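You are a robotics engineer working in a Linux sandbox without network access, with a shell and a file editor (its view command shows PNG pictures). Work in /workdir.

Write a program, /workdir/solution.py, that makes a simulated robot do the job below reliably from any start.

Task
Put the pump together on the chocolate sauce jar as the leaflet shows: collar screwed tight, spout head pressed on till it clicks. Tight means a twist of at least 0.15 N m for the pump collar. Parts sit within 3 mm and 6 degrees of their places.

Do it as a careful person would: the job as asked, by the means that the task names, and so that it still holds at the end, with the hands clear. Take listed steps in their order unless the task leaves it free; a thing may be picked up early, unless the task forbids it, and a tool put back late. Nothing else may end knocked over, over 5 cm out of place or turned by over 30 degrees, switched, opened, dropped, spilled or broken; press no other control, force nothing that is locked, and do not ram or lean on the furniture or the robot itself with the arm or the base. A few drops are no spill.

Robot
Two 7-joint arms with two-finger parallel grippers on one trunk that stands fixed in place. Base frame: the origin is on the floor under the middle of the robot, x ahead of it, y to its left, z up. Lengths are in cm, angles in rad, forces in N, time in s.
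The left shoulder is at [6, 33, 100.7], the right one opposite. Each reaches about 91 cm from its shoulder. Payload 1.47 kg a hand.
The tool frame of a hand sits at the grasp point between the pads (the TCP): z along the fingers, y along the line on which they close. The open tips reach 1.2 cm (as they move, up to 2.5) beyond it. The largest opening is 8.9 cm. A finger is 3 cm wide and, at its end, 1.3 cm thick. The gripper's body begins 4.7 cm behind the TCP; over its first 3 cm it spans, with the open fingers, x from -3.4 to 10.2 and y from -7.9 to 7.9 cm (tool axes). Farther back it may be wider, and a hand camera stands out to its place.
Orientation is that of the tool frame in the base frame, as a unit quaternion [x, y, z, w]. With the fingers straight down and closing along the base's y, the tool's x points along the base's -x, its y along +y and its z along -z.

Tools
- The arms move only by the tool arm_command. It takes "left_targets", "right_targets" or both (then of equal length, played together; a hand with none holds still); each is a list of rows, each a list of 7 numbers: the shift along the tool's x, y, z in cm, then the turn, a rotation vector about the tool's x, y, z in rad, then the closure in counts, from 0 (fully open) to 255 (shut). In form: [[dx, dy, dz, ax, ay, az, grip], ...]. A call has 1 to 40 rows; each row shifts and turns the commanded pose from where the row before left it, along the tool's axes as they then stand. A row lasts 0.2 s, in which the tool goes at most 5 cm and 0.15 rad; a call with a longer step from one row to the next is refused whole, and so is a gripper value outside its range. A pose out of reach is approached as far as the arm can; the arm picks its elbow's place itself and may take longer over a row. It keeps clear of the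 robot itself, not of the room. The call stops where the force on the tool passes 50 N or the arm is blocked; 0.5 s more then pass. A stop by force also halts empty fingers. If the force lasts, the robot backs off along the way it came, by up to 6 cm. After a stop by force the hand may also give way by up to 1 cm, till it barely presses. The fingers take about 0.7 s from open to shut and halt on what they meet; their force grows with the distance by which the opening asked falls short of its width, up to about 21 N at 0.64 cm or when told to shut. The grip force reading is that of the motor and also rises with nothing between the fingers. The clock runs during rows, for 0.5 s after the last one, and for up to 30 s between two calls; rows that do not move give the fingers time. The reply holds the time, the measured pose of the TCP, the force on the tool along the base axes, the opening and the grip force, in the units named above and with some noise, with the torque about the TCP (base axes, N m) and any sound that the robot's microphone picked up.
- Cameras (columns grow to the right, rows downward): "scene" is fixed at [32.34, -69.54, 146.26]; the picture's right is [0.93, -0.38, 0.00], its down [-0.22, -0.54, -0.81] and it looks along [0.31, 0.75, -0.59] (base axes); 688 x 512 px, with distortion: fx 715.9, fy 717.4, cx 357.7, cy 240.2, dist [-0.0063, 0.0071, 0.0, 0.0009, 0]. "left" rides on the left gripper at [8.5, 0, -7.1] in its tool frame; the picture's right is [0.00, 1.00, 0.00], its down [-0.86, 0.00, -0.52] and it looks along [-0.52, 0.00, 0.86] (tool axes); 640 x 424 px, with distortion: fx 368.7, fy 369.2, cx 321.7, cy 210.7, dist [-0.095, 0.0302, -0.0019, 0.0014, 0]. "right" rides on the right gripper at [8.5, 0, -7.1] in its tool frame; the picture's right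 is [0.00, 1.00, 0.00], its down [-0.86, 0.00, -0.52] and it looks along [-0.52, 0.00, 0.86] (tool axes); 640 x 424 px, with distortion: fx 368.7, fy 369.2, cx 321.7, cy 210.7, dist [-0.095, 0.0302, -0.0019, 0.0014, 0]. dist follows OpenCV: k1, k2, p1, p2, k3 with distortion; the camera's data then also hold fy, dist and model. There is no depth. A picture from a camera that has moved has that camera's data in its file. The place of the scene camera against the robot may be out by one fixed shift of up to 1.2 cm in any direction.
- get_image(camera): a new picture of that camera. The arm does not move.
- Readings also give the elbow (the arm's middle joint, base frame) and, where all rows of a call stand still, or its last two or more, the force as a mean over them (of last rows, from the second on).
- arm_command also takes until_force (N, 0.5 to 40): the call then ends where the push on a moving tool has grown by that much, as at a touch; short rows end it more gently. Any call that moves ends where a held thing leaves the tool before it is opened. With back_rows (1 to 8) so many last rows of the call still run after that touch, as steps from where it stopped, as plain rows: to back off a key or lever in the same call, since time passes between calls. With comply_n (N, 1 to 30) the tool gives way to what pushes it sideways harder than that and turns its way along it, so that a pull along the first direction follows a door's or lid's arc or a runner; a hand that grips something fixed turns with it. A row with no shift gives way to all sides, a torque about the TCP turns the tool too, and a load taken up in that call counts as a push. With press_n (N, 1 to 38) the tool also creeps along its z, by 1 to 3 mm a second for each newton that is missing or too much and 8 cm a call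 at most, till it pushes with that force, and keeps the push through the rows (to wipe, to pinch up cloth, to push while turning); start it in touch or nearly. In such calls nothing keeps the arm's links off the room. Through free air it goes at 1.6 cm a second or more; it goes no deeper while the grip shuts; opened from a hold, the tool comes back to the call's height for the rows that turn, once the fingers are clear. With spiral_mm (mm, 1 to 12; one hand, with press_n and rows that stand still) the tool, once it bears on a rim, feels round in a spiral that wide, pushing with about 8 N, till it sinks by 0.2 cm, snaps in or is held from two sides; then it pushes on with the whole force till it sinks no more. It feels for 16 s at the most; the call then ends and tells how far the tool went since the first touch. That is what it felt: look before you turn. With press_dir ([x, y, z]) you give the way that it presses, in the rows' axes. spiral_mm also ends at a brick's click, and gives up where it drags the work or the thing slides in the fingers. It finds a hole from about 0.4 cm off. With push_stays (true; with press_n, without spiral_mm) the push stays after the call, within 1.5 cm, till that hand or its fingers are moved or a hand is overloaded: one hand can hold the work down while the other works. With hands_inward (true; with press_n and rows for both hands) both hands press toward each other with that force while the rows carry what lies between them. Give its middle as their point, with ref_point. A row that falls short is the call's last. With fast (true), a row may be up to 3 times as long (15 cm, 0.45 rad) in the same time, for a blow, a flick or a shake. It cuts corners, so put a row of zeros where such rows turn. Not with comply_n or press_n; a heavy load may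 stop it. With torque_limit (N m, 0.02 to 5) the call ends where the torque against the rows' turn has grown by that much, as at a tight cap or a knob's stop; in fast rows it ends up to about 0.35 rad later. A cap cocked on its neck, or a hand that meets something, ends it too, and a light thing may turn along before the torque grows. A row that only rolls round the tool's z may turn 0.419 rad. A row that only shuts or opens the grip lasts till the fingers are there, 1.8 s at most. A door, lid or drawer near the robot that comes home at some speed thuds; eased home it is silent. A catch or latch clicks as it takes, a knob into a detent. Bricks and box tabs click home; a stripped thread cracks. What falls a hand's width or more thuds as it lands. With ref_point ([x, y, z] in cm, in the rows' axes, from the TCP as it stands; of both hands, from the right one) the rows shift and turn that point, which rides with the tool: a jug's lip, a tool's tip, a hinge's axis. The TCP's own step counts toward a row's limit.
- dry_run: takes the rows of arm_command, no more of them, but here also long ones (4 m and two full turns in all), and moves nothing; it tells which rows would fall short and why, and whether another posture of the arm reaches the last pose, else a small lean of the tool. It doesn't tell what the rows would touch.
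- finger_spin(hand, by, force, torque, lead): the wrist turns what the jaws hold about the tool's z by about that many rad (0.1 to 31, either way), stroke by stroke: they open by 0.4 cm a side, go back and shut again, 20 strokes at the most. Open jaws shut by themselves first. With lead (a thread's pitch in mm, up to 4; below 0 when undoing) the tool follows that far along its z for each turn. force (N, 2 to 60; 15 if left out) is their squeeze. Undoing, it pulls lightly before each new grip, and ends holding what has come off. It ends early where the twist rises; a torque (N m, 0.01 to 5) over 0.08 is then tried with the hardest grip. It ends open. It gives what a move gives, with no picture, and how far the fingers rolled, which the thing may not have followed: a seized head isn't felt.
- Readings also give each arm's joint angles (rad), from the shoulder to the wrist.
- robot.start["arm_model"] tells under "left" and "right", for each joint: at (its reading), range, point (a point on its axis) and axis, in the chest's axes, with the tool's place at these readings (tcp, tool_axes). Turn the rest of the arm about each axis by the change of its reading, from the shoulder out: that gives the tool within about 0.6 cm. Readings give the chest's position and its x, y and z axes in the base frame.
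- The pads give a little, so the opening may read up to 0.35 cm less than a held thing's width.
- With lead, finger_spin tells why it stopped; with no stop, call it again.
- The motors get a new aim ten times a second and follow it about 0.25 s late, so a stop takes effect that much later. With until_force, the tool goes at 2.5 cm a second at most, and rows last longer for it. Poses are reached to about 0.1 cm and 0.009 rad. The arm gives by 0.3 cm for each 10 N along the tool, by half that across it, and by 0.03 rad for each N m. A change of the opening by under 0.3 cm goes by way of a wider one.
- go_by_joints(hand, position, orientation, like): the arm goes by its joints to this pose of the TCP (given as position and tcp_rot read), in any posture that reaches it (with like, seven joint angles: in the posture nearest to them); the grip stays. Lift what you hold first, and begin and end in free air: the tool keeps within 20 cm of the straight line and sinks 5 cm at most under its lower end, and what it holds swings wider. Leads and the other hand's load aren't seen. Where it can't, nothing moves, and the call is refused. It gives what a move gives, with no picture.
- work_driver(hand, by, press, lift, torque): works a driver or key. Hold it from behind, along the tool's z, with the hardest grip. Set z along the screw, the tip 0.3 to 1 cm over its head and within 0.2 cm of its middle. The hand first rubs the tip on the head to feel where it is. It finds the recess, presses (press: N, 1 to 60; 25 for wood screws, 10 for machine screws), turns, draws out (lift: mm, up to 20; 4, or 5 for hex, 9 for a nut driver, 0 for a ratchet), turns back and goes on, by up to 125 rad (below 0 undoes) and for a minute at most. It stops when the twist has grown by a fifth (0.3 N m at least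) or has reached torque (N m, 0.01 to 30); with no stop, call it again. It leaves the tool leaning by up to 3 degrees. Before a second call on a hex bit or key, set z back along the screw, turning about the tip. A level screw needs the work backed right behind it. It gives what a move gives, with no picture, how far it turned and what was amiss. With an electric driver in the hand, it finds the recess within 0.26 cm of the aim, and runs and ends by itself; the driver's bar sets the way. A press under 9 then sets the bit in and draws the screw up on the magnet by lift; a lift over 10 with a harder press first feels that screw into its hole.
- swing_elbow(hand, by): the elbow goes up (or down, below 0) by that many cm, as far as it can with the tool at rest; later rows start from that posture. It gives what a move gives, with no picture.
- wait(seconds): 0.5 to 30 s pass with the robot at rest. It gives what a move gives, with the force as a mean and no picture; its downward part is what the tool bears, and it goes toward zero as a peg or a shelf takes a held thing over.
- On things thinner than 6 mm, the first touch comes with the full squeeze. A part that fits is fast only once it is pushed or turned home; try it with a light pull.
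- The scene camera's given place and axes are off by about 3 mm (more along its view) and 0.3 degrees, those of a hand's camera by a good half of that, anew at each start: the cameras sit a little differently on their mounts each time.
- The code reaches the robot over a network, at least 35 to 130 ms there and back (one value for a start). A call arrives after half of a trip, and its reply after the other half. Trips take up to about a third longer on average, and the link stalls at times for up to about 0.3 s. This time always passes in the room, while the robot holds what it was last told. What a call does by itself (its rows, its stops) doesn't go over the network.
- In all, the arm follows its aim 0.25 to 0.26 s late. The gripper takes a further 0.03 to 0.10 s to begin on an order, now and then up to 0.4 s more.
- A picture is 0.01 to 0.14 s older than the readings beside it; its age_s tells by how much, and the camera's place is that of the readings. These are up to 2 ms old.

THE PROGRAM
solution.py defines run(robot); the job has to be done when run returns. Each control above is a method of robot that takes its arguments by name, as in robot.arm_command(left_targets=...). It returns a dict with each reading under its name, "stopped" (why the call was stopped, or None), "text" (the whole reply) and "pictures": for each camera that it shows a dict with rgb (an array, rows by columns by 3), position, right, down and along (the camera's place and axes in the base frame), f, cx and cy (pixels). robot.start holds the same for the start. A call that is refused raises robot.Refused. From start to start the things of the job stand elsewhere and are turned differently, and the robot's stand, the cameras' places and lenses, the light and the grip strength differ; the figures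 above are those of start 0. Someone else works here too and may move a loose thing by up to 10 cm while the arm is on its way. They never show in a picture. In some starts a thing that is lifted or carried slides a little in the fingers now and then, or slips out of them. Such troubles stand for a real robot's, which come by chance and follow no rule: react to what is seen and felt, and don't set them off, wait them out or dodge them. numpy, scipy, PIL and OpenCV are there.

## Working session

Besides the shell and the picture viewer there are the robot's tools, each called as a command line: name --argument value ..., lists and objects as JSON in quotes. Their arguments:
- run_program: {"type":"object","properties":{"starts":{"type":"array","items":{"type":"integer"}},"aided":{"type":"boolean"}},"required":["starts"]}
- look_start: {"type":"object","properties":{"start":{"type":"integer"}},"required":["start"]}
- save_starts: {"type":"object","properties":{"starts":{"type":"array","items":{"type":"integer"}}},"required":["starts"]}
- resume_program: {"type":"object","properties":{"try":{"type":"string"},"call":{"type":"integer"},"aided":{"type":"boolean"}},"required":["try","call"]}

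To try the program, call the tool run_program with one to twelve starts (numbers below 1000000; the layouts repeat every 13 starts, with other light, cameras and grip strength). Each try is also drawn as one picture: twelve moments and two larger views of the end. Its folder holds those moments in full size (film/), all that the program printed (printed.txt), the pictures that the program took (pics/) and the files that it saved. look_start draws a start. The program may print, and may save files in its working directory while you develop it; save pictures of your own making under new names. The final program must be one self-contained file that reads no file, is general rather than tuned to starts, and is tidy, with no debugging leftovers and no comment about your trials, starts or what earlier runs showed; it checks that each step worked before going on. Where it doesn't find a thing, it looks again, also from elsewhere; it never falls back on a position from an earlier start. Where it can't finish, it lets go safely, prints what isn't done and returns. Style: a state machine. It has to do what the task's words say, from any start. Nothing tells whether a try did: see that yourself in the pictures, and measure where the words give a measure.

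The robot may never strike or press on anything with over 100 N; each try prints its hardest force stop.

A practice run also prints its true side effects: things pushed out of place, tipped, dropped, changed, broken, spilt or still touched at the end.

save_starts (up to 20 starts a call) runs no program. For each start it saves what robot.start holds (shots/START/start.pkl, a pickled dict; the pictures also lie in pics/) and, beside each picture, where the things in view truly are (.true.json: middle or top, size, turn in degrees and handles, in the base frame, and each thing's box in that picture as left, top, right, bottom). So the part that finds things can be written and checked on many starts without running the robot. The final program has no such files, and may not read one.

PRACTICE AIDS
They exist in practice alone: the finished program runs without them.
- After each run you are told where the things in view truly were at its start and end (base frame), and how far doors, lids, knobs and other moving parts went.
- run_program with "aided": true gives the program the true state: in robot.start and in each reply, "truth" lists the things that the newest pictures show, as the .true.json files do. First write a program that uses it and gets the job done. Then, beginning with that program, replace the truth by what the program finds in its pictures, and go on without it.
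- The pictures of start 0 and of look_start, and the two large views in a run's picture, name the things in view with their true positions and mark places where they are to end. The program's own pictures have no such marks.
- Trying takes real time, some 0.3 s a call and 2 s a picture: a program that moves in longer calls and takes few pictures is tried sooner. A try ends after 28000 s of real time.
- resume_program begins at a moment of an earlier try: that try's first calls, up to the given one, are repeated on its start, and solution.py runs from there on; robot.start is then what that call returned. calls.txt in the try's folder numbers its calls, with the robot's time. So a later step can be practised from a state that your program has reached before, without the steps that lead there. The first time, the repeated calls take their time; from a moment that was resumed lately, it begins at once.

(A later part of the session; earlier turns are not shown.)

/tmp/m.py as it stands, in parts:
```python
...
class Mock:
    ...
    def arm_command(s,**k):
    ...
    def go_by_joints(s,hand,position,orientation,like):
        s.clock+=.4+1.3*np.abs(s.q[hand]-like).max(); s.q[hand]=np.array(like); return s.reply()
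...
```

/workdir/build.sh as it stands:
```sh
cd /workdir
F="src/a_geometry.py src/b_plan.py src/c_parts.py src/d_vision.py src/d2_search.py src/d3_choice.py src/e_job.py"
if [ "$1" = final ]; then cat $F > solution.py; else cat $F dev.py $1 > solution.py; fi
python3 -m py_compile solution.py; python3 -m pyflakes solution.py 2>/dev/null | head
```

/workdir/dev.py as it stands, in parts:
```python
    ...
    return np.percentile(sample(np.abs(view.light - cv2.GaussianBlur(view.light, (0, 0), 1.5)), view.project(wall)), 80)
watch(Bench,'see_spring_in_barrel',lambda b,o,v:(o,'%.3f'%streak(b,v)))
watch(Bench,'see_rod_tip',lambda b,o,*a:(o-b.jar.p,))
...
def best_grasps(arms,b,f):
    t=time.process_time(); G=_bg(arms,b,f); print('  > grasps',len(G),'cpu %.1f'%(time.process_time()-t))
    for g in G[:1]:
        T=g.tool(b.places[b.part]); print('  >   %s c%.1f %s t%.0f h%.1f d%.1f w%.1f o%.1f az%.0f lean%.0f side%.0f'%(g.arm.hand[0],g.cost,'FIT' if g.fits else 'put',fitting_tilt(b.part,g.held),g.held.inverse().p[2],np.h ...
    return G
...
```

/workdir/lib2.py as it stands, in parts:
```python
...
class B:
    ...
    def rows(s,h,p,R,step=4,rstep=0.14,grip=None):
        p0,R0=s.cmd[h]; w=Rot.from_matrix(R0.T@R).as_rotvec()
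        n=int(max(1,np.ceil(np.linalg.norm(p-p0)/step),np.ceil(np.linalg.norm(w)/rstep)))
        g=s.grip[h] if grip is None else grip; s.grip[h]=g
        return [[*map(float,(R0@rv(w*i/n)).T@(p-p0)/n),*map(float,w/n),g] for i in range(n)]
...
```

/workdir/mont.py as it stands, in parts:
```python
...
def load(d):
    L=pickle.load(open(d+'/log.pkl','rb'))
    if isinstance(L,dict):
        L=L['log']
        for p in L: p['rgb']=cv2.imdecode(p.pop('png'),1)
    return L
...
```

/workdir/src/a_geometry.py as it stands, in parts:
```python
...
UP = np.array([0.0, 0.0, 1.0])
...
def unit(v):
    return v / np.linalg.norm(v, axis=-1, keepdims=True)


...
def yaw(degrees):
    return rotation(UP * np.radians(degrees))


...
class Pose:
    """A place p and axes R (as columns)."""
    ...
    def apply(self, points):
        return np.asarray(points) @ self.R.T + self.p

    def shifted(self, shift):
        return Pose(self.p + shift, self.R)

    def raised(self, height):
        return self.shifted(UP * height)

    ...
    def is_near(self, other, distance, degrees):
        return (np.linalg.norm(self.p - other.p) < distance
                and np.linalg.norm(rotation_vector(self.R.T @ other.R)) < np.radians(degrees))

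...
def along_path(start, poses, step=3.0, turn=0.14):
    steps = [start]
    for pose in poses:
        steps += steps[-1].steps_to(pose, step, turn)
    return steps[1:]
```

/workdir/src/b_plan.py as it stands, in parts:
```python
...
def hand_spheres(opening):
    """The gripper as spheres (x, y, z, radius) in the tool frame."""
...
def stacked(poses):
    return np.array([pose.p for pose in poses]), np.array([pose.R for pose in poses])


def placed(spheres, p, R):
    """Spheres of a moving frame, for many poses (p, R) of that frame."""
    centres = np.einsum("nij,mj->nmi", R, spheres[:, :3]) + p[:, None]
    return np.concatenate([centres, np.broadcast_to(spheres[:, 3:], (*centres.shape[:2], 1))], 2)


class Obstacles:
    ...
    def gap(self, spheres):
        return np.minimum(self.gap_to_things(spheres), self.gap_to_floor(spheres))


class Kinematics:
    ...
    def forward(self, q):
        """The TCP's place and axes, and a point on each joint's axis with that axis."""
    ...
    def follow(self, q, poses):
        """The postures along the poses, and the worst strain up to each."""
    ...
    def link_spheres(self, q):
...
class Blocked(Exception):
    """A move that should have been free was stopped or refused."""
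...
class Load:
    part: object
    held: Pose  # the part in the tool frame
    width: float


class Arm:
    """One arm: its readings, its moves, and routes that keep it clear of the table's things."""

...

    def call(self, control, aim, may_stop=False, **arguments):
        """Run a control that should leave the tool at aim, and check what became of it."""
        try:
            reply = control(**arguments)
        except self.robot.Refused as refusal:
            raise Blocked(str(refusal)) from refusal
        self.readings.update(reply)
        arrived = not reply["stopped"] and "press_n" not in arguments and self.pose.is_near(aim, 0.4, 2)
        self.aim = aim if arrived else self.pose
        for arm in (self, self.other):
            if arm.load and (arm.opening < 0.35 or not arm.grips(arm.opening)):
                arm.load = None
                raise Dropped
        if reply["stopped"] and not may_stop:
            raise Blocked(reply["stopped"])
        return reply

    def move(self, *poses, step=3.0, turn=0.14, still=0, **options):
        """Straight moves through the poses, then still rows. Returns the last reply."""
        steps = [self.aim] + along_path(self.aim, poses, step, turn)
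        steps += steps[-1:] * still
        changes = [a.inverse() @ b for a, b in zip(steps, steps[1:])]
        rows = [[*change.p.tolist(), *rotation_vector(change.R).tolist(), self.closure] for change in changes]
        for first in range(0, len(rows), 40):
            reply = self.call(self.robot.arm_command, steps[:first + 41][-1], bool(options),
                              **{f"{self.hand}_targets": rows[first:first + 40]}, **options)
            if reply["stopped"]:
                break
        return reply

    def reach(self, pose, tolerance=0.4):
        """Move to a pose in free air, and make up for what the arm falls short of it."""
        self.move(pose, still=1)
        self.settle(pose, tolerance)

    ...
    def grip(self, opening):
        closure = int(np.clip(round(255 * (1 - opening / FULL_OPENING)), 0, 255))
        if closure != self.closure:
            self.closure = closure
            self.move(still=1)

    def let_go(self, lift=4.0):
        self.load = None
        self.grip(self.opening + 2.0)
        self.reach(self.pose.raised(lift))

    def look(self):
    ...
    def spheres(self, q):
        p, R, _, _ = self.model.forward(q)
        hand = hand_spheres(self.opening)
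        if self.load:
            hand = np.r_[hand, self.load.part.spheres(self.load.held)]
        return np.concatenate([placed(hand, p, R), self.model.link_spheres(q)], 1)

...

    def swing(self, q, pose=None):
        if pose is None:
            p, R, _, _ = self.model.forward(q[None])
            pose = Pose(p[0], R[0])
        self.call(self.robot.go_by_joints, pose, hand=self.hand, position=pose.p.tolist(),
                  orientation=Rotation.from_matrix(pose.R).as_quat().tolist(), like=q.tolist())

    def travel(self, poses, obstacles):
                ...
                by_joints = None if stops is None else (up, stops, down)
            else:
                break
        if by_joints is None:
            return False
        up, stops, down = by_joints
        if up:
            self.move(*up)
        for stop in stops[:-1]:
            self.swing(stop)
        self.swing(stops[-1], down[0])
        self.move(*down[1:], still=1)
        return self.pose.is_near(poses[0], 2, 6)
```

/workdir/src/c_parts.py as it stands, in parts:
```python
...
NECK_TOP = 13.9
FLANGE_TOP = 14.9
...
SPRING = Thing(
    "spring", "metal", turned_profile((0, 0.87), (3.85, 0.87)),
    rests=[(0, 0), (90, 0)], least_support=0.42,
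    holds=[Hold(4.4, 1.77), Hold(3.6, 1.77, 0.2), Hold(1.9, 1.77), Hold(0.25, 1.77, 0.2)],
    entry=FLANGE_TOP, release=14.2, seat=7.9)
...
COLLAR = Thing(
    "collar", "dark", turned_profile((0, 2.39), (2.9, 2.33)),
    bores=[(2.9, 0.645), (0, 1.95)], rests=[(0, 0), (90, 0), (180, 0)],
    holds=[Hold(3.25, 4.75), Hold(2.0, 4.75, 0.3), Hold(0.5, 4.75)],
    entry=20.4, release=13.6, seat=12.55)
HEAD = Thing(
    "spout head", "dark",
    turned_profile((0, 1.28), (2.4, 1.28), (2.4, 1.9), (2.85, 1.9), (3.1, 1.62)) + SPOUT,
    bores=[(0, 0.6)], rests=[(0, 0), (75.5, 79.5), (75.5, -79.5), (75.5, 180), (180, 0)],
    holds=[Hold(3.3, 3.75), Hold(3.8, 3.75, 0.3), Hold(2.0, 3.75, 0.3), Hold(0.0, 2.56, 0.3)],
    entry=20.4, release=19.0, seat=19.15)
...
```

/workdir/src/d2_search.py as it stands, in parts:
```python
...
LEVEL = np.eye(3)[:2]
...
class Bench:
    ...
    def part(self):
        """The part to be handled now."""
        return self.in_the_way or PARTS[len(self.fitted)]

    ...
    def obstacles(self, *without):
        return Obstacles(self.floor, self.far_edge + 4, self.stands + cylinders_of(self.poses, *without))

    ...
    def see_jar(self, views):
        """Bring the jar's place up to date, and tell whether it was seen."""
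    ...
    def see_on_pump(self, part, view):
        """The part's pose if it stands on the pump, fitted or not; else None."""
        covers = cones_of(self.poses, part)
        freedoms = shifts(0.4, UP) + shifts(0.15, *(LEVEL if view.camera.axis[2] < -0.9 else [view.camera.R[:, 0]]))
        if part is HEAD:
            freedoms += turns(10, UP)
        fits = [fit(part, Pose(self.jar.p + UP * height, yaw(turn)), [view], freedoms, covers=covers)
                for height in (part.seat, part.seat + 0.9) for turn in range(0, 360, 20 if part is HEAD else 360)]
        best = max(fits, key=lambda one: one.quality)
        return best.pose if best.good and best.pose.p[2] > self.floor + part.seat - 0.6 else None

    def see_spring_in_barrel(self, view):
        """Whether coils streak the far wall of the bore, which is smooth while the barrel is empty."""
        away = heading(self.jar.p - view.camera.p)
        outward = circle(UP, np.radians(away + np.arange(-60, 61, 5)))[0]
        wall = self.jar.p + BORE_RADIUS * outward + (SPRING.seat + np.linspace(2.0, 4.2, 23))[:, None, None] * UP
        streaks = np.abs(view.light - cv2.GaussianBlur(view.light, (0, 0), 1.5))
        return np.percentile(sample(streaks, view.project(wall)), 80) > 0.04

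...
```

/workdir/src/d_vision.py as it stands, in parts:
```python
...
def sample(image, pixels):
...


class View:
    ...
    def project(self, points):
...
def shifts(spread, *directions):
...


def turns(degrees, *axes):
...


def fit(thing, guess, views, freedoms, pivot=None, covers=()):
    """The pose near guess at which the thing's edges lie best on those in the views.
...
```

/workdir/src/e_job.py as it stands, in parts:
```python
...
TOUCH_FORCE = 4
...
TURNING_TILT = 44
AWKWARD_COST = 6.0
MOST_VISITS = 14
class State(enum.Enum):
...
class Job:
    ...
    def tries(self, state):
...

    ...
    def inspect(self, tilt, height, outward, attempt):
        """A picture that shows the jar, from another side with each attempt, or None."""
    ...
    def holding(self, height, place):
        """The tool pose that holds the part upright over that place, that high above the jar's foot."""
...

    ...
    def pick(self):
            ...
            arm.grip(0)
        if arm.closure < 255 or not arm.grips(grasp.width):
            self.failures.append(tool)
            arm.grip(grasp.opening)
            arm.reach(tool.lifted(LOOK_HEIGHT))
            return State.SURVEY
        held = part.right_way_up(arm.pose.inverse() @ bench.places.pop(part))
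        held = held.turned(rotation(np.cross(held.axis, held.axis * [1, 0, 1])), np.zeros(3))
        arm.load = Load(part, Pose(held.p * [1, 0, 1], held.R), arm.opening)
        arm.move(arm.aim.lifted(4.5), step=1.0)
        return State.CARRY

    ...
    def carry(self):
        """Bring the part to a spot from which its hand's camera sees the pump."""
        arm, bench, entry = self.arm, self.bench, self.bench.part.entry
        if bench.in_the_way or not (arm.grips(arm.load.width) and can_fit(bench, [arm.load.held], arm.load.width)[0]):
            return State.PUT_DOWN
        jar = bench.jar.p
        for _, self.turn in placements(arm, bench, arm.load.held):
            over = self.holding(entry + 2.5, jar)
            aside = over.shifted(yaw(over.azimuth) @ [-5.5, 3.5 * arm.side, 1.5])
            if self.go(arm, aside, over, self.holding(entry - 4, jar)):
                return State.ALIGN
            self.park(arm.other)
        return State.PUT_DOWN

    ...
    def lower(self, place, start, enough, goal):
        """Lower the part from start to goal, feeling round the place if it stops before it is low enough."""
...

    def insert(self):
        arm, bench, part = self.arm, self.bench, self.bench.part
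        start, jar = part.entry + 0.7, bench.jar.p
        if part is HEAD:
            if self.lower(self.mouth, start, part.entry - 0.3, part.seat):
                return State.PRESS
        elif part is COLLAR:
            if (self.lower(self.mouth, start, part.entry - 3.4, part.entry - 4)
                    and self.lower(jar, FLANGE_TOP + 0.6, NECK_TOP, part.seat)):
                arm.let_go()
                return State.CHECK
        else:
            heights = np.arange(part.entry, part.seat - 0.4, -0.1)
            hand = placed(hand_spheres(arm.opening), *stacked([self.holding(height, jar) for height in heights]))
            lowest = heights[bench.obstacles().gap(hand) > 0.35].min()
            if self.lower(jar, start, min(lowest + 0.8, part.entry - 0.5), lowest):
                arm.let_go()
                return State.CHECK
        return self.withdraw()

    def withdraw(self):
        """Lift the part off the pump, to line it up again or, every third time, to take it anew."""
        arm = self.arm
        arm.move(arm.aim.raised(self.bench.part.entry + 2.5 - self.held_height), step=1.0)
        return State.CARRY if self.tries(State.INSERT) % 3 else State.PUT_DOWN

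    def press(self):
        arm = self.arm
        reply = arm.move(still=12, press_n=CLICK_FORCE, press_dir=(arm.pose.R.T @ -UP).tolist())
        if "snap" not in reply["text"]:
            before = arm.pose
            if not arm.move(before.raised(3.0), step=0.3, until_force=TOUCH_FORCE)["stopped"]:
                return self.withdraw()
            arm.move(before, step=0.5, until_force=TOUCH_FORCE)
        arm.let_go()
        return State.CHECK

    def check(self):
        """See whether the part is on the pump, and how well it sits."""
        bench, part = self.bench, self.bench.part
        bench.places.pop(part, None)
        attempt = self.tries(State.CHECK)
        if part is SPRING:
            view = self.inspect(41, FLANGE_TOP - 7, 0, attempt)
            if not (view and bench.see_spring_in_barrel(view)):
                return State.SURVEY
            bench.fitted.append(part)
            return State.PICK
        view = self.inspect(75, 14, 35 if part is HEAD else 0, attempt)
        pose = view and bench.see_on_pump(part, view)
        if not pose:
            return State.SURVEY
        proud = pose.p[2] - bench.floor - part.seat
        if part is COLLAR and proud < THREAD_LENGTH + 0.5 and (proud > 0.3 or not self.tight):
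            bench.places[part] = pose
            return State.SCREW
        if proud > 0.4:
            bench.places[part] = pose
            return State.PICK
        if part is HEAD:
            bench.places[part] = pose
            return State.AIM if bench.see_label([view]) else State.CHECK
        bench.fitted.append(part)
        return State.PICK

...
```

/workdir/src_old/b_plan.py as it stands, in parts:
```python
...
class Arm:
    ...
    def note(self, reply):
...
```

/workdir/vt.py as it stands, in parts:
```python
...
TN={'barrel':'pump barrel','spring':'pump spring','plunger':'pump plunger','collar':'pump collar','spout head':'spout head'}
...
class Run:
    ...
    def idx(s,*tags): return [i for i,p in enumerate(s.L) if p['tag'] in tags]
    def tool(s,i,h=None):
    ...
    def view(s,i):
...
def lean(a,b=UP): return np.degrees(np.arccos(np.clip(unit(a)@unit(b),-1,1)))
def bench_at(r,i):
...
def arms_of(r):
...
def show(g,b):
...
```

```bash
cd /workdir && awk '/STATE INSERT barrel call 139/,/STATE CARRY barrel call 157/' runs/032_start6/trace.txt | cut -c1-190 | head -12; echo; awk '/STATE INSERT spout head call 510/,/STATE CHECK spout head call 517/' runs/032_start13/trace.txt | cut -c1-300; echo; grep -B2 -A1 -m3 "refused" runs/032_start4/trace.txt | cut -c1-220;  grep -B3 -m1 "refused" runs/032_start1/trace.txt | cut -c1-220; grep -B3 "STATE BACK_OFF collar" runs/032_start23/trace.txt | head -4 | cut -c1-220;  grep -h "refused" runs/02[679]*/trace.txt runs/030*/trace.txt | wc -l
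cat > t11.py <<'E'
exec(open('/workdir/vt.py').read())
r=Run('/workdir/runs/032_start13'); ims=[]
def crop(i,name,z=4):
    v=r.view(i); c=v.project(np.array(r.L[i]['truth'][name]['centre'])); print(i,r.L[i]['truth'][name]['centre'],r.L[i]['truth'][name]['tilt'],r.L[i]['truth'][name]['yaw'])
    return cv2.warpAffine(v.rgb,np.array([[z,0,200-z*c[0]],[0,z,200-z*c[1]]]),(400,400),flags=cv2.INTER_CUBIC)
ii=[i for i in r.idx('align') if r.L[i]['call']>505][1:3]+[i for i in r.idx('check') if r.L[i]['call']>517][:1]
for i in ii: ims.append(crop(i,'spout head',2))
cv2.imwrite('v/a.png',np.hstack(ims)[...,::-1])
E
python3 t11.py
```

```text
STATE INSERT barrel call 139
  #140 t=211.4 arm_c l 2  [ 68.59  17.6  100.97] az -59.8 tilt 105.1 F [-0.3, -0.1, -0.6] M [0.02, 0.0, 0.04] w 3.48 28.0
  #141 t=217.3 arm_c l 30 {'until_force': 4} [68.56 17.72 93.95] az -59.8 tilt 105.2 F [-0.2, 0.5, -0.2] M [0.03, 0.01, -0.01] w 3.48 27.5 the left wrist leant on something, up to 21 N stopp
  #142 t=219.7 arm_c l 9  [ 68.58  17.69 101.14] az -59.9 tilt 105.1 F [0.0, -0.6, -1.2] M [0.01, 0.03, 0.02] w 3.48 27.1
  #143 t=220.8 arm_c l 2  [ 68.82  17.37 101.1 ] az -60.2 tilt 104.5 F [0.6, 0.3, -0.4] M [-0.02, 0.0, 0.01] w 3.48 28.1
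  #144 t=225.8 arm_c l 30 {'until_force': 4} [68.73 17.46 95.44] az -60.3 tilt 104.5 F [-1.3, 1.6, 0.0] M [0.07, 0.06, 0.0] w 3.48 28.3 stopped in row 22 (left hand): the force on the tool c
  #145 t=228.0 arm_c l 8  [ 68.75  17.36 101.18] az -60.2 tilt 104.5 F [0.4, -0.8, 0.6] M [0.0, 0.03, -0.02] w 3.48 27.9
  #146 t=229.0 arm_c l 2  [ 68.54  17.63 101.14] az -59.6 tilt 105.2 F [0.8, -0.6, -0.8] M [0.03, 0.01, -0.01] w 3.48 27.8
  #147 t=230.0 arm_c l 2  [ 68.61  17.79 101.06] az -60.2 tilt 104.8 F [0.3, 0.5, -0.9] M [0.01, 0.01, -0.02] w 3.48 27.4
  #148 t=234.9 arm_c l 30 {'until_force': 4} [68.6  17.76 95.36] az -60.3 tilt 105.2 F [0.6, -1.2, 0.9] M [0.01, 0.0, -0.01] w 3.48 27.5 stopped in row 22 (left hand): the force on the tool 
  #149 t=237.1 arm_c l 8  [ 68.63  17.85 101.  ] az -60.3 tilt 104.9 F [0.6, -0.4, 0.5] M [0.04, 0.02, 0.0] w 3.48 27.9
  #150 t=238.1 arm_c l 2  [ 68.86  17.73 101.01] az -59.7 tilt 104.2 F [0.5, 0.5, -1.0] M [0.02, -0.02, -0.01] w 3.48 27.9

STATE INSERT spout head call 510
  #511 t=883.6 arm_c r 2  [69.19  3.82 96.31] az 76.3 tilt 60.0 F [0.4, -1.0, -0.1] M [0.0, 0.03, -0.04] w 2.56 28.1
  #512 t=885.8 arm_c r 7 {'until_force': 4} [69.19  3.78 94.94] az 76.2 tilt 60.3 F [-1.0, 0.0, -0.8] M [-0.02, 0.02, -0.02] w 2.56 27.9 stopped in row 7 (right hand): the force on the tool changed by as much as was asked
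  > lower True 19.75 (21.099999999999998, 20.099999999999998, 19.15) cpu 0.0
STATE PRESS spout head call 512
  #513 t=888.8 arm_c r 12 {'press_n': 18} [69.28  3.88 94.23] az 76.1 tilt 61.4 F [-0.2, -1.3, 17.7] M [0.3, -0.1, 0.0] w 2.56 27.7 heard: snap
  #514 t=890.5 arm_c r 1  [69.27  3.87 94.21] az 76.0 tilt 61.4 F [-0.2, -0.7, 0.3] M [0.0, 0.03, -0.04] w 4.52 0.1
  #515 t=891.7 arm_c r 3  [69.23  3.77 96.67] az 75.9 tilt 59.9 F [0.8, 0.1, -0.6] M [-0.01, 0.0, 0.02] w 4.52 0.0
  #516 t=892.7 arm_c r 2  [69.15  3.89 97.53] az 76.0 tilt 60.9 F [-0.5, -1.1, -10.5] M [-0.3, -0.1, -0.01] w 4.6 1.4
  #517 t=893.7 arm_c r 2  [69.46  3.74 98.21] az 75.9 tilt 61.0 F [1.1, -0.3, -14.2] M [-0.41, -0.11, 0.0] w 4.66 3.1
STATE CHECK spout head call 517

  #175 t=278.0 go_by r 0  [ 43.25 -39.26 107.3 ] az -8.6 tilt 40.8 F [1.1, 0.5, -0.8] M [0.01, -0.02, 0.04] w 5.47 0.0 q [-1.76  0.91  2.4   2.34  1.94 -1.22 -2.  ]
  #176 t=279.3 go_by r 0  [ 44.62 -36.58 107.08] az -10.0 tilt 55.4 F [0.7, 0.2, 1.0] M [0.0, 0.0, 0.01] w 5.47 0.0 q [-1.78  0.95  2.48  2.61  1.62 -1.14 -1.56]
   !! refused go_by_joints it found no way there; nothing moved
STATE BACK_OFF spring call 176
--
  #179 t=283.9 arm_c l 10  [ 41.93  42.15 106.84] az -0.1 tilt 29.9 F [-0.4, 0.0, -0.6] M [-0.01, -0.06, -0.01] w 8.86 0.0
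  #180 t=285.5 go_by r 0  [ 46.8  -32.65 106.25] az -5.2 tilt 61.5 F [0.1, 0.4, 0.1] M [0.04, 0.05, -0.02] w 5.47 0.0 q [-1.71  0.99  2.41  2.71  1.4  -1.05 -1.3 ]
   !! refused go_by_joints it found no way there; nothing moved
STATE BACK_OFF spring call 180
--
  #220 t=359.5 go_by r 0  [ 45.64 -36.93 104.76] az -1.9 tilt 44.0 F [0.5, -0.3, -0.6] M [-0.02, 0.01, -0.01] w 8.88 0.0 q [-1.59  0.87  2.29  2.43  1.75 -1.24 -1.96]
  #221 t=360.7 go_by r 0  [ 47.3  -34.39 103.81] az -0.4 tilt 55.7 F [0.5, 0.7, -0.4] M [-0.02, 0.04, -0.01] w 8.88 0.0 q [-1.55  0.87  2.26  2.63  1.43 -1.22 -1.7 ]
   !! refused go_by_joints it found no way there; nothing moved
STATE BACK_OFF spring call 221
  #4 t=6.0 go_by l 0  [ 40.84  20.12 116.93] az 248.0 tilt 45.5 F [-0.5, -0.3, -0.8] M [-0.02, -0.04, -0.02] w 8.87 0.0 q [ 0.4  -0.27  0.36  1.89 -0.67  1.74 -1.23]
  #5 t=7.2 go_by l 0  [ 43.4   19.95 117.1 ] az 260.1 tilt 55.3 F [0.1, -0.6, -1.1] M [0.0, 0.01, 0.0] w 8.87 0.0 q [ 0.14 -0.19  0.63  1.86 -0.8   1.76 -0.85]
  #6 t=8.3 go_by l 0  [ 45.98  19.77 117.17] az -89.4 tilt 61.8 F [0.1, -0.4, 0.9] M [-0.01, -0.01, -0.02] w 8.87 0.0 q [-0.19 -0.11  0.98  1.82 -0.92  1.79 -0.47]
   !! refused go_by_joints it found no way there; nothing moved
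  #423 t=805.2 arm_c r 6 {'until_force': 5} [ 59.02 -18.88  77.92] az -0.2 tilt 44.9 F [0.1, 0.5, 0.2] M [0.02, 0.01, 0.01] w 6.86 0.2
  #424 t=806.7 arm_c r 1  [ 59.03 -18.89  77.92] az -0.2 tilt 44.9 F [0.5, -0.2, 0.2] M [0.0, -0.02, 0.04] w 4.7 28.3
  #425 t=808.3 arm_c r 5  [ 59.   -18.93  82.49] az -0.2 tilt 44.9 F [0.1, 0.2, 0.1] M [-0.02, -0.02, -0.03] w 4.48 1.8
STATE BACK_OFF collar call 425
1
52 [67.7, 6.5, 98.1] 0 -113.0
53 [67.7, 6.5, 98.1] 0 -113.0
54 [68.3, 7.4, 96.6] 22 -152.0
```

View /workdir/v/a.png

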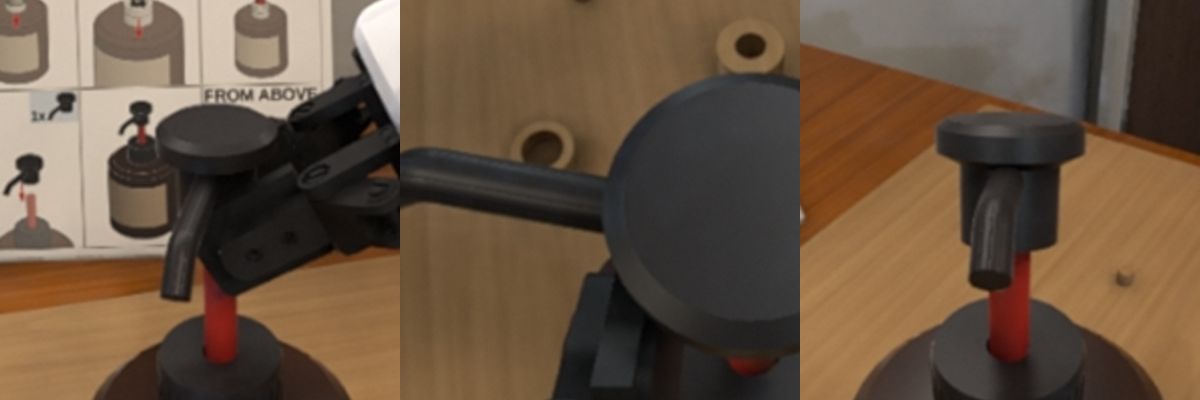

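```bash
cd /workdir && python3 - <<'E'
def rep(a,b):
    global s
    assert s.count(a)==1,(s.count(a),a)
    s=s.replace(a,b)
s=open('src/b_plan.py').read()
rep('''    width: float


class Arm''','''    width: float
    way_out: np.ndarray  # the tool's way back off the part, in the tool frame


class Arm''')
rep('''    def let_go(self, lift=4.0):
        self.load = None
        self.grip(self.opening + 2.0)
        self.reach(self.pose.raised(lift))
''','''    def let_go(self, back=4.5):
        """Open the fingers and draw them off the way they came, but not downwards."""
        way = np.maximum(self.pose.R @ self.load.way_out, [-1, -1, 0]) if self.load else UP
        self.load = None
        self.grip(self.opening + 2.0)
        self.reach(self.pose.shifted(way * back))
''')
rep('''    def swing(self, q, pose=None):
        if pose is None:
            p, R, _, _ = self.model.forward(q[None])
            pose = Pose(p[0], R[0])
        self.call(self.robot.go_by_joints, pose, hand=self.hand, position=pose.p.tolist(),
                  orientation=Rotation.from_matrix(pose.R).as_quat().tolist(), like=q.tolist())
''','''    def swing(self, stops, goal):
        """Swing the joints through the postures to the goal, leaving out those that the robot refuses."""
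        p, R, _, _ = self.model.forward(stops)
        for q, pose in zip(stops, [*map(Pose, p[:-1], R[:-1]), goal]):
            with suppress(self.robot.Refused):
                reply = self.robot.go_by_joints(hand=self.hand, position=pose.p.tolist(), like=q.tolist(),
                                                orientation=Rotation.from_matrix(pose.R).as_quat().tolist())
                self.note(reply, pose)
        return self.pose.is_near(goal, 2, 6)
''')
rep('''        for stop in stops[:-1]:
            self.swing(stop)
        self.swing(stops[-1], down[0])
''','''        if not self.swing(stops, down[0]):
            return False
''')
rep('''    def call(self, control, aim, may_stop=False, **arguments):
        """Run a control that should leave the tool at aim, and check what became of it."""
        try:
            reply = control(**arguments)
        except self.robot.Refused as refusal:
            raise Blocked(str(refusal)) from refusal
        self.readings.update(reply)
        arrived = not reply["stopped"] and "press_n" not in arguments and self.pose.is_near(aim, 0.4, 2)
''','''    def note(self, reply, aim, may_stop=False):
        """Take in the reply to a move that should have left the tool at aim, and check what became of it."""
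        self.readings.update(reply)
        arrived = aim and not reply["stopped"] and self.pose.is_near(aim, 0.4, 2)
''')
rep('''            raise Blocked(reply["stopped"])
        return reply
''','''            raise Blocked(reply["stopped"])
''')
rep('''            reply = self.call(self.robot.arm_command, steps[:first + 41][-1], bool(options),
                              **{f"{self.hand}_targets": rows[first:first + 40]}, **options)
''','''            try:
                reply = self.robot.arm_command(**{f"{self.hand}_targets": rows[first:first + 40]}, **options)
            except self.robot.Refused as refusal:
                raise Blocked(str(refusal)) from refusal
            self.note(reply, None if "press_n" in options else steps[:first + 41][-1], may_stop=bool(options))
''')
open('src/b_plan.py','w').write(s)

s=open('src/e_job.py').read()
rep('''Pose(held.p * [1, 0, 1], held.R), arm.opening)''','''Pose(held.p * [1, 0, 1], held.R), arm.opening, unit(tool.R[2] * [1, 0, 1]))''')
rep("self.holding(entry - 4, jar))","self.holding(min(entry - 4, bench.part.release), jar))")
rep("AWKWARD_COST = 6.0","AWKWARD_COST = 7.5")
rep('''part.seat)):
                arm.let_go()
                return State.CHECK
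''','''part.seat)):
                return self.leave_on_pump()
''')
rep('''lowest):
                arm.let_go()
                return State.CHECK
''','''lowest):
                return self.leave_on_pump()
''')
rep('''            arm.move(before, step=0.5, until_force=TOUCH_FORCE)
        arm.let_go()
        return State.CHECK
''','''            arm.move(before, step=0.5, until_force=TOUCH_FORCE)
        return self.leave_on_pump()
''')
rep('''    def withdraw(self):
''','''    def leave_on_pump(self):
        self.bench.places[self.bench.part] = Pose(self.bench.jar.p + UP * self.bench.part.seat, yaw(self.turn))
        self.arm.let_go()
        return State.CHECK

    def withdraw(self):
''')
rep('''        bench.places.pop(part, None)
        attempt = self.tries(State.CHECK)
        if part is SPRING:
            view = self.inspect(41, FLANGE_TOP - 7, 0, attempt)
            if not (view and bench.see_spring_in_barrel(view)):
                return State.SURVEY
            bench.fitted.append(part)
            return State.PICK
        view = self.inspect(75, 14, 35 if part is HEAD else 0, attempt)
        pose = view and bench.see_on_pump(part, view)
        if not pose:
            return State.SURVEY
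''','''        tilt, height = (41, SPRING.seat) if part is SPRING else (75, NECK_TOP)
        view = self.inspect(tilt, height, 35 if part is HEAD else 0, self.tries(State.CHECK))
        bench.places.pop(part, None)
        pose = view and (bench.see_spring_in_barrel(view) if part is SPRING else bench.see_on_pump(part, view))
        if not pose:
            return State.SURVEY
''')
open('src/e_job.py','w').write(s)

s=open('src/d2_search.py').read()
rep('''        best = max(fits, key=lambda one: one.quality)
        return best.pose if best.good and best.pose.p[2]''','''        best = max(fits, key=lambda one: one.quality)
        if not best.good and part in (COLLAR, HEAD):
            perched = [fit(part, Pose(self.jar.p + UP * height, yaw(turn)), [view],
                           shifts(0.4, *LEVEL, UP) + turns(12, *LEVEL, UP), covers=covers)
                       for height in (part.entry - 0.3, part.seat + 2) for turn in range(0, 360, 30 if part is HEAD else 360)]
            best = max(perched, key=lambda one: one.quality)
        return best.pose if best.good and best.pose.p[2]''')
rep('''        """Whether coils streak the far wall of the bore, which is smooth while the barrel is empty."""''','''        """The spring's pose if its coils streak the far wall of the bore, which is otherwise smooth; else None."""''')
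rep('''        return np.percentile(sample(streaks, view.project(wall)), 80) > 0.04''','''        return self.jar.raised(SPRING.seat) if np.percentile(sample(streaks, view.project(wall)), 80) > 0.04 else None''')
open('src/d2_search.py','w').write(s)
s=open('vt.py').read(); rep("l[2])","l[2],None)"); open('vt.py','w').write(s)
s=open('dev.py').read(); rep("lambda b,o,v:(o,'%.3f'","lambda b,o,v:(bool(o),'%.3f'"); open('dev.py','w').write(s)
E
grep -h see_spring_in runs/03[12]*/trace.txt | awk '{print $3,$4}' | sort | tr '\n' ' '
cat > t11.py <<'E'
exec(open('/workdir/vt.py').read())
r=Run('/workdir/runs/032_start13'); ims=[]
for i in [i for i in r.idx('check') if r.L[i]['call']>517][:3]:
    b=bench_at(r,i); v=r.view(i); b.see_jar([v]); t=time.process_time(); P=b.see_on_pump(HEAD,v); print(P and (P.apply([2.2,0,1.55]),lean(P.axis)),time.process_time()-t)
    if P:
        b.places[HEAD]=P; G=best_grasps(arms_of(r),b,[]); print(G and show(G[0],b))
for d in ('032_start7','032_start8','032_start10','031_start2'):
  r=Run('/workdir/runs/'+d)
  for i in [i for i in r.idx('check') if r.L[i]['job']['fitted']>=3][:9]:
    b=bench_at(r,i); b.places.pop(b.part,None); v=r.view(i); b.see_jar([v]); P=b.see_on_pump(b.part,v); print(d,i,b.part.name,r.L[i]['truth'][TN[b.part.name]]['centre'],P and (P.p-b.jar.p,lean(P.axis)))
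r=Run('/workdir/runs/032_start6'); i=[i for i in r.idx('align') if r.L[i]['call']<=139][-1]; b=bench_at(r,i); A=arms_of(r); a=A[0]; a.readings.update(r.L[i]['state'])
q,_=a.model.follow(a.q[None],along_path(a.pose,[Pose([68.56,17.72,93.95],a.pose.R)])); q=q[-1]; print(q,a.model.link_spheres(q)[0]); print({k.name:v.p for k,v in b.places.items()}); S=a.spheres(q); print([b.obstacles().gap(S[:,k:k+1])[0].round(1) for k in range(S.shape[1]) if b.obstacles().gap(S[:,k:k+1])[0]<4])
E
python3 t11.py
```

```text
False 0.012 False 0.012 False 0.012 False 0.013 False 0.013 False 0.013 False 0.014 False 0.014 False 0.014 False 0.014 False 0.015 False 0.016 False 0.016 False 0.017 True 0.051 True 0.056 True 0.056 True 0.058 True 0.058 True 0.058 True 0.059 True 0.060 True 0.079 True 0.127 True 0.130 True 0.137 (array([68.41,  7.09, 96.41]), np.float64(21.358638983022434)) 17.238328346000003
l c0.4 FIT t45 h3.3 d0.0 w3.8 o2.2 az-62 lean24 side1
(array([69.64,  7.74, 96.3 ]), np.float64(21.778946613355142)) 14.523979774
l c0.7 FIT t45 h3.3 d0.0 w3.8 o2.2 az-59 lean23 side-1
(array([68.23,  7.19, 96.55]), np.float64(21.531250618432477)) 13.641445174000005
l c0.4 FIT t45 h3.3 d0.0 w3.8 o2.2 az-63 lean23 side-0
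032_start7 36 collar [69.4, 11.0, 89.7] (array([-0.  ,  0.  , 13.41]), np.float64(0.0))
032_start7 42 collar [69.9, 11.2, 88.8] (array([-0.  , -0.  , 12.56]), np.float64(0.0))
032_start7 45 spout head [54.3, 58.0, 1.5] None
032_start7 52 spout head [54.3, 58.0, 1.5] None
032_start7 62 spout head [54.3, 58.0, 1.5] None
032_start7 69 spout head [54.3, 58.0, 1.5] None
032_start7 76 spout head [54.3, 58.0, 1.5] None
032_start7 83 spout head [54.3, 58.0, 1.5] None
032_start7 90 spout head [54.3, 58.0, 1.5] None
032_start8 30 collar [10.1, -24.6, 1.5] None
032_start8 37 collar [10.1, -24.6, 1.5] None
032_start8 44 collar [10.1, -24.6, 1.5] None
032_start8 51 collar [10.1, -24.6, 1.5] None
032_start8 58 collar [10.1, -24.6, 1.5] None
032_start8 65 collar [10.1, -24.6, 1.5] None
032_start8 72 collar [10.1, -24.6, 1.5] None
032_start8 79 collar [10.1, -24.6, 1.5] None
032_start8 86 collar [10.1, -24.6, 1.5] None
032_start10 41 collar [62.2, -14.0, 76.2] None
032_start10 49 collar [60.5, -21.1, 77.1] None
032_start10 56 collar [69.6, -3.9, 89.7] (array([ 0.01, -0.01, 13.42]), np.float64(0.0))
032_start10 62 collar [69.2, -3.8, 88.8] (array([ 0.04,  0.03, 12.54]), np.float64(0.0))
032_start10 67 spout head [67.0, -3.7, 95.4] (array([-0.01,  0.01, 19.06]), np.float64(0.0))
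031_start2 58 collar [71.6, -7.0, 76.2] None
031_start2 68 collar [74.5, 5.9, 89.7] (array([ 0.  ,  0.01, 13.43]), np.float64(0.0))
031_start2 74 collar [75.0, 5.8, 88.8] (array([ 0.01, -0.01, 12.54]), np.float64(0.0))
031_start2 76 spout head [62.3, 13.0, 76.3] None
031_start2 86 spout head [64.7, -6.9, 78.5] None
031_start2 93 spout head [64.7, -6.9, 78.5] None
031_start2 100 spout head [64.7, -6.9, 78.5] None
031_start2 107 spout head [64.7, -6.9, 78.5] None
031_start2 114 spout head [64.7, -6.9, 78.5] None
[[-0.71  1.6   1.04  1.3  -2.04 -0.91  0.53]] [[  6.01  33.   100.7    8.  ]
 [ 18.58  40.79  99.     9.  ]
 [ 31.14  48.58  97.3    9.5 ]
 [ 41.02  45.31  91.93   9.  ]
 [ 50.89  42.04  86.55   8.  ]
 [ 60.76  38.77  81.18   7.5 ]
 [ 61.29  30.22  90.05   4.5 ]]
{'collar': array([77.82,  1.48, 74.82]), 'spout head': array([67.65, -7.85, 74.82]), 'plunger': array([62.47, 29.94, 74.82]), 'spring': array([74.78, 36.92, 74.82])}
[np.float64(2.0), np.float64(3.3), np.float64(3.4), np.float64(3.9), np.float64(3.9), np.float64(3.5), np.float64(3.8), np.float64(3.8), np.float64(2.1), np.float64(3.7), np.float64(3.9), np.float64(3.9), np.float64(3.5), np.float64(3.8), np.float64(3.8), np.float64(2.1), np.float64(3.8), np.float64(3.7), np.float64(-1.1), np.float64(2.3)]
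```

```bash
cd /workdir && python3 - <<'E'
def rep(a,b):
    global s
    assert s.count(a)==1,(s.count(a),a)
    s=s.replace(a,b)
s=open('src/e_job.py').read()
rep('''            heights = np.arange(part.entry, part.seat - 0.4, -0.1)
            hand = placed(hand_spheres(arm.opening), *stacked([self.holding(height, jar) for height in heights]))
            lowest = heights[bench.obstacles().gap(hand) > 0.35].min()
            if self.lower(jar, start, min(lowest + 0.8, part.entry - 0.5), lowest):
                return self.leave_on_pump()
''','''            lowest = self.lowest_height()
            if self.lower(jar, start, min(lowest + 0.8, part.release + 0.2), lowest):
                return self.leave_on_pump()
''')
rep('''    def insert(self):
''','''    def lowest_height(self):
        """How far the held part can be lowered into the pump before the hand or the arm would touch anything."""
        arm, bench = self.arm, self.bench
        heights = np.arange(bench.part.entry, bench.part.seat - 0.4, -0.1)
        tools = [self.holding(height, bench.jar.p) for height in heights]
        links = arm.model.link_spheres(arm.model.follow(arm.q[None], tools)[0][:, 0])
        gaps = bench.obstacles().gap(np.concatenate([placed(hand_spheres(arm.opening), *stacked(tools)), links], 1))
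        return heights[np.minimum.accumulate(gaps) > 0.35].min(initial=bench.part.release)

    def insert(self):
''')
open('src/e_job.py','w').write(s)
s=open('src/d2_search.py').read()
rep("80) > 0.04 else","80) > 0.032 else")
open('src/d2_search.py','w').write(s)
E
bash build.sh; cp -r src src_033
```

```text
(no output)
```

run_program --starts '[23,26,27,28,29,30,31,32,33,34,35,36]' --aided true

```text
start 23: the program ran to its end; ended at 763 s after 462 calls; force stops 0; side effects: none; picture: runs/033_start23/film.png
truly, at the start (base frame, cm): pump barrel middle [73.6, 21.2, 76.3], turned -123.0 degrees; pump spring middle [60.7, 15.0, 76.8], turned -13.0 degrees; pump plunger middle [62.5, 10.0, 79.0], turned -90.0 degrees; pump collar middle [59.0, -19.0, 76.2], turned 139.0 degrees; spout head middle [69.2, -34.0, 76.3], turned 96.0 degrees
truly, at the end (base frame, cm): pump plunger middle [69.7, -3.9, 90.9], turned -86.0 degrees; pump collar middle [69.7, -3.9, 88.8], turned 144.0 degrees; spout head middle [67.5, -3.6, 95.5], turned -98.0 degrees
sur cal PICK0 . PICK1 . PICK2 . PICK3 . scr che PICK4 sur PICK4 . aim aim

start 26: the program ran to its end; ended at 1058 s after 636 calls; force stops 0; side effects: none; picture: runs/033_start26/film.png
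truly, at the start (base frame, cm): pump barrel middle [67.7, -9.6, 76.3], turned 143.0 degrees; pump spring middle [55.9, 9.7, 76.8], turned -17.0 degrees; pump plunger middle [62.5, 20.0, 79.0], turned -90.0 degrees; pump collar middle [73.6, -24.6, 76.2], turned -16.0 degrees; spout head middle [56.0, 3.3, 76.3], turned -75.0 degrees; chocolate sauce jar middle [69.5, 6.0, 81.7], turned -90.0 degrees
truly, at the end (base frame, cm): pump plunger middle [69.7, 6.1, 90.9], turned -128.0 degrees; pump collar middle [69.6, 6.1, 88.8], turned -151.0 degrees; spout head middle [67.5, 6.5, 95.4], turned -100.0 degrees
sur cal PICK0 car ali . PICK1 . PICK2 . PICK3 car bac che sur PICK3 car put sur PICK3 car ali ins car ali ins car ali ins put sur PICK3 car put sur PICK3 . scr che PICK4 . aim aim

start 27: the program ran to its end; ended at 777 s after 474 calls; force stops 0; side effects: none; picture: runs/033_start27/film.png
truly, at the start (base frame, cm): pump barrel middle [69.2, 30.6, 76.3], turned -115.0 degrees; pump spring middle [68.4, 19.3, 76.8], turned -32.0 degrees; pump plunger middle [67.5, 15.0, 79.0], turned -90.0 degrees; pump collar middle [61.6, 12.2, 76.2], turned -50.0 degrees; spout head middle [65.7, -25.6, 76.3], turned -11.0 degrees
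truly, at the end (base frame, cm): pump plunger middle [74.5, 1.1, 90.9], turned -134.0 degrees; pump collar middle [74.5, 1.1, 88.8], turned -97.0 degrees; spout head middle [72.3, 1.5, 95.4], turned -100.0 degrees
sur cal PICK0 bac che sur PICK0 . PICK1 . PICK2 . PICK3 sur PICK3 . scr che PICK4 . aim aim

start 28: the program ran to its end; ended at 726 s after 437 calls; force stops 0; side effects: none; picture: runs/033_start28/film.png
truly, at the start (base frame, cm): pump barrel middle [62.0, 26.6, 76.3], turned -122.0 degrees; pump spring middle [61.0, 19.5, 76.8], turned 99.0 degrees; pump plunger middle [67.5, 20.0, 79.0], turned -90.0 degrees; pump collar middle [71.9, -19.2, 76.2], turned -12.0 degrees; spout head middle [62.1, 5.5, 76.3], turned 110.0 degrees; chocolate sauce jar middle [74.5, 6.0, 81.7], turned -90.0 degrees
truly, at the end (base frame, cm): pump plunger middle [74.8, 6.0, 90.9], turned 162.0 degrees; pump collar middle [74.9, 6.0, 88.8], turned 2.0 degrees; spout head middle [72.7, 6.2, 95.5], turned -96.0 degrees
sur cal PICK0 . PICK1 . PICK2 . PICK3 sur PICK3 . scr che PICK4 . aim aim

start 29: the program ran to its end; ended at 659 s after 401 calls; force stops 0; side effects: none; picture: runs/033_start29/film.png
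truly, at the start (base frame, cm): pump barrel middle [67.8, 27.6, 76.3], turned 44.0 degrees; pump spring middle [55.1, 10.4, 76.8], turned 111.0 degrees; pump plunger middle [62.5, 15.0, 79.0], turned -90.0 degrees; pump collar middle [56.9, -2.2, 76.2], turned 125.0 degrees; spout head middle [63.0, -25.1, 76.3], turned -132.0 degrees; chocolate sauce jar middle [69.5, 1.0, 81.7], turned -90.0 degrees
truly, at the end (base frame, cm): pump plunger middle [69.0, 1.2, 90.9], turned -121.0 degrees; pump collar middle [69.0, 1.2, 88.8], turned 144.0 degrees; spout head middle [66.8, 1.4, 95.5], turned -94.0 degrees
sur cal PICK0 . PICK1 . PICK2 . PICK3 . scr che PICK4 . aim

start 30: the program ran to its end; ended at 733 s after 466 calls; force stops 0; side effects: none; picture: runs/033_start30/film.png
truly, at the start (base frame, cm): pump barrel middle [57.0, -4.8, 76.3], turned -168.0 degrees; pump spring middle [74.1, 10.5, 76.8], turned 99.0 degrees; pump plunger middle [62.5, 15.0, 79.0], turned -90.0 degrees; pump collar middle [68.7, -18.8, 76.2], turned 135.0 degrees; spout head middle [71.7, -30.8, 76.3], turned -92.0 degrees; chocolate sauce jar middle [69.5, 1.0, 81.7], turned -90.0 degrees
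truly, at the end (base frame, cm): pump plunger middle [70.1, 1.4, 90.9], turned -133.0 degrees; pump collar middle [70.0, 1.4, 88.8], turned 149.0 degrees; spout head middle [67.9, 1.7, 95.4], turned -97.0 degrees
sur cal PICK0 . PICK1 . PICK2 bac che sur PICK2 . PICK3 . scr che PICK4 . aim aim

start 31: the program ran to its end; ended at 691 s after 445 calls; force stops 0; side effects: none; picture: runs/033_start31/film.png
truly, at the start (base frame, cm): pump barrel middle [57.0, -8.5, 76.2], turned -75.0 degrees; pump spring middle [59.0, 26.9, 76.8], turned -86.0 degrees; pump plunger middle [62.5, 10.0, 79.0], turned -90.0 degrees; pump collar middle [66.7, -25.4, 76.2], turned -136.0 degrees; spout head middle [55.8, -23.2, 76.3], turned -177.0 degrees; chocolate sauce jar middle [69.5, -4.0, 81.7], turned -90.0 degrees
truly, at the end (base frame, cm): pump plunger middle [69.5, -4.0, 90.9], turned -144.0 degrees; pump collar middle [69.5, -4.0, 88.8], turned -163.0 degrees; spout head middle [67.4, -3.5, 95.5], turned -105.0 degrees
sur cal PICK0 . PICK1 . PICK2 . PICK3 . scr che PICK4 . aim aim

start 32: the program ran to its end; ended at 707 s after 416 calls; force stops 0; side effects: none; picture: runs/033_start32/film.png
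truly, at the start (base frame, cm): pump barrel middle [63.3, 46.8, 76.3], turned -58.0 degrees; pump spring middle [74.8, 36.9, 76.8], turned -3.0 degrees; pump plunger middle [62.5, 30.0, 79.0], turned -90.0 degrees; pump collar middle [77.8, 1.4, 76.2], turned 52.0 degrees; spout head middle [69.8, -7.9, 76.3], turned 90.0 degrees; chocolate sauce jar middle [69.5, 16.0, 81.7], turned -90.0 degrees
truly, at the end (base frame, cm): pump plunger middle [69.4, 16.6, 90.9], turned -49.0 degrees; pump collar middle [69.4, 16.5, 88.8], turned 12.0 degrees; spout head middle [67.2, 16.9, 95.5], turned -99.0 degrees
sur cal PICK0 . PICK1 . PICK2 . PICK3 . scr che PICK4 . aim aim

start 33: the program ran to its end; ended at 734 s after 451 calls; force stops 0; side effects: none; picture: runs/033_start33/film.png
truly, at the start (base frame, cm): pump barrel middle [68.3, 34.4, 76.3], turned 148.0 degrees; pump spring middle [58.2, 18.8, 76.8], turned 135.0 degrees; pump plunger middle [62.5, 25.0, 79.0], turned -90.0 degrees; pump collar middle [81.3, -7.3, 76.2], turned -165.0 degrees; spout head middle [56.0, 8.8, 76.3], turned -92.0 degrees; chocolate sauce jar middle [69.5, 11.0, 81.7], turned -90.0 degrees
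truly, at the end (base frame, cm): pump plunger middle [69.5, 10.9, 90.9], turned 155.0 degrees; pump collar middle [69.5, 10.9, 88.8], turned -142.0 degrees; spout head middle [67.2, 11.0, 95.4], turned -93.0 degrees
sur cal PICK0 . PICK1 . PICK2 car bac che sur PICK2 . PICK3 . scr che PICK4 . aim

start 34: the program ran to its end; ended at 740 s after 453 calls; force stops 0; side effects: none; picture: runs/033_start34/film.png
truly, at the start (base frame, cm): pump barrel middle [63.7, -1.2, 76.3], turned -151.0 degrees; pump spring middle [61.6, 15.1, 76.8], turned 160.0 degrees; pump plunger middle [67.5, 15.0, 79.0], turned -90.0 degrees; pump collar middle [73.0, -9.8, 76.2], turned 88.0 degrees; spout head middle [63.7, -12.3, 76.3], turned 102.0 degrees
truly, at the end (base frame, cm): pump plunger middle [74.3, 0.9, 90.9], turned -170.0 degrees; pump collar middle [74.3, 0.9, 88.8], turned 42.0 degrees; spout head middle [72.1, 1.2, 95.5], turned -95.0 degrees
sur cal PICK0 . PICK1 . PICK2 . PICK3 . scr che PICK4 . aim aim

start 35: the program ran to its end; ended at 776 s after 474 calls; force stops 0; side effects: none; picture: runs/033_start35/film.png
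truly, at the start (base frame, cm): pump barrel middle [69.9, 27.0, 76.3], turned 122.0 degrees; pump spring middle [70.3, 7.5, 76.8], turned 18.0 degrees; pump plunger middle [62.5, 10.0, 79.0], turned -90.0 degrees; pump collar middle [55.1, -12.0, 76.2], turned 46.0 degrees; spout head middle [71.0, -19.3, 76.3], turned 175.0 degrees
truly, at the end (base frame, cm): pump plunger middle [69.6, -4.1, 90.9], turned -140.0 degrees; pump collar middle [69.6, -4.1, 88.8], turned 54.0 degrees; spout head middle [67.4, -3.8, 95.5], turned -99.0 degrees
sur cal PICK0 . PICK1 . PICK2 car bac che sur PICK2 . PICK3 . scr che sur che PICK4 . aim aim

start 36: the program ran to its end; ended at 790 s after 498 calls; force stops 0; side effects: none; picture: runs/033_start36/film.png
truly, at the start (base frame, cm): pump barrel middle [73.6, 21.2, 76.3], turned -123.0 degrees; pump spring middle [60.7, 15.0, 76.8], turned -13.0 degrees; pump plunger middle [62.5, 10.0, 79.0], turned -90.0 degrees; pump collar middle [59.0, -19.0, 76.2], turned 139.0 degrees; spout head middle [69.2, -34.0, 76.3], turned 96.0 degrees; chocolate sauce jar middle [69.5, -4.0, 81.7], turned -90.0 degrees
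truly, at the end (base frame, cm): pump plunger middle [69.5, -3.8, 90.9], turned -124.0 degrees; pump collar middle [69.5, -3.8, 88.8], turned 154.0 degrees; spout head middle [67.3, -3.8, 95.4], turned -92.0 degrees
sur cal PICK0 car bac che sur PICK0 car put sur PICK0 . PICK1 . PICK2 . PICK3 . scr che PICK4 . aim
```

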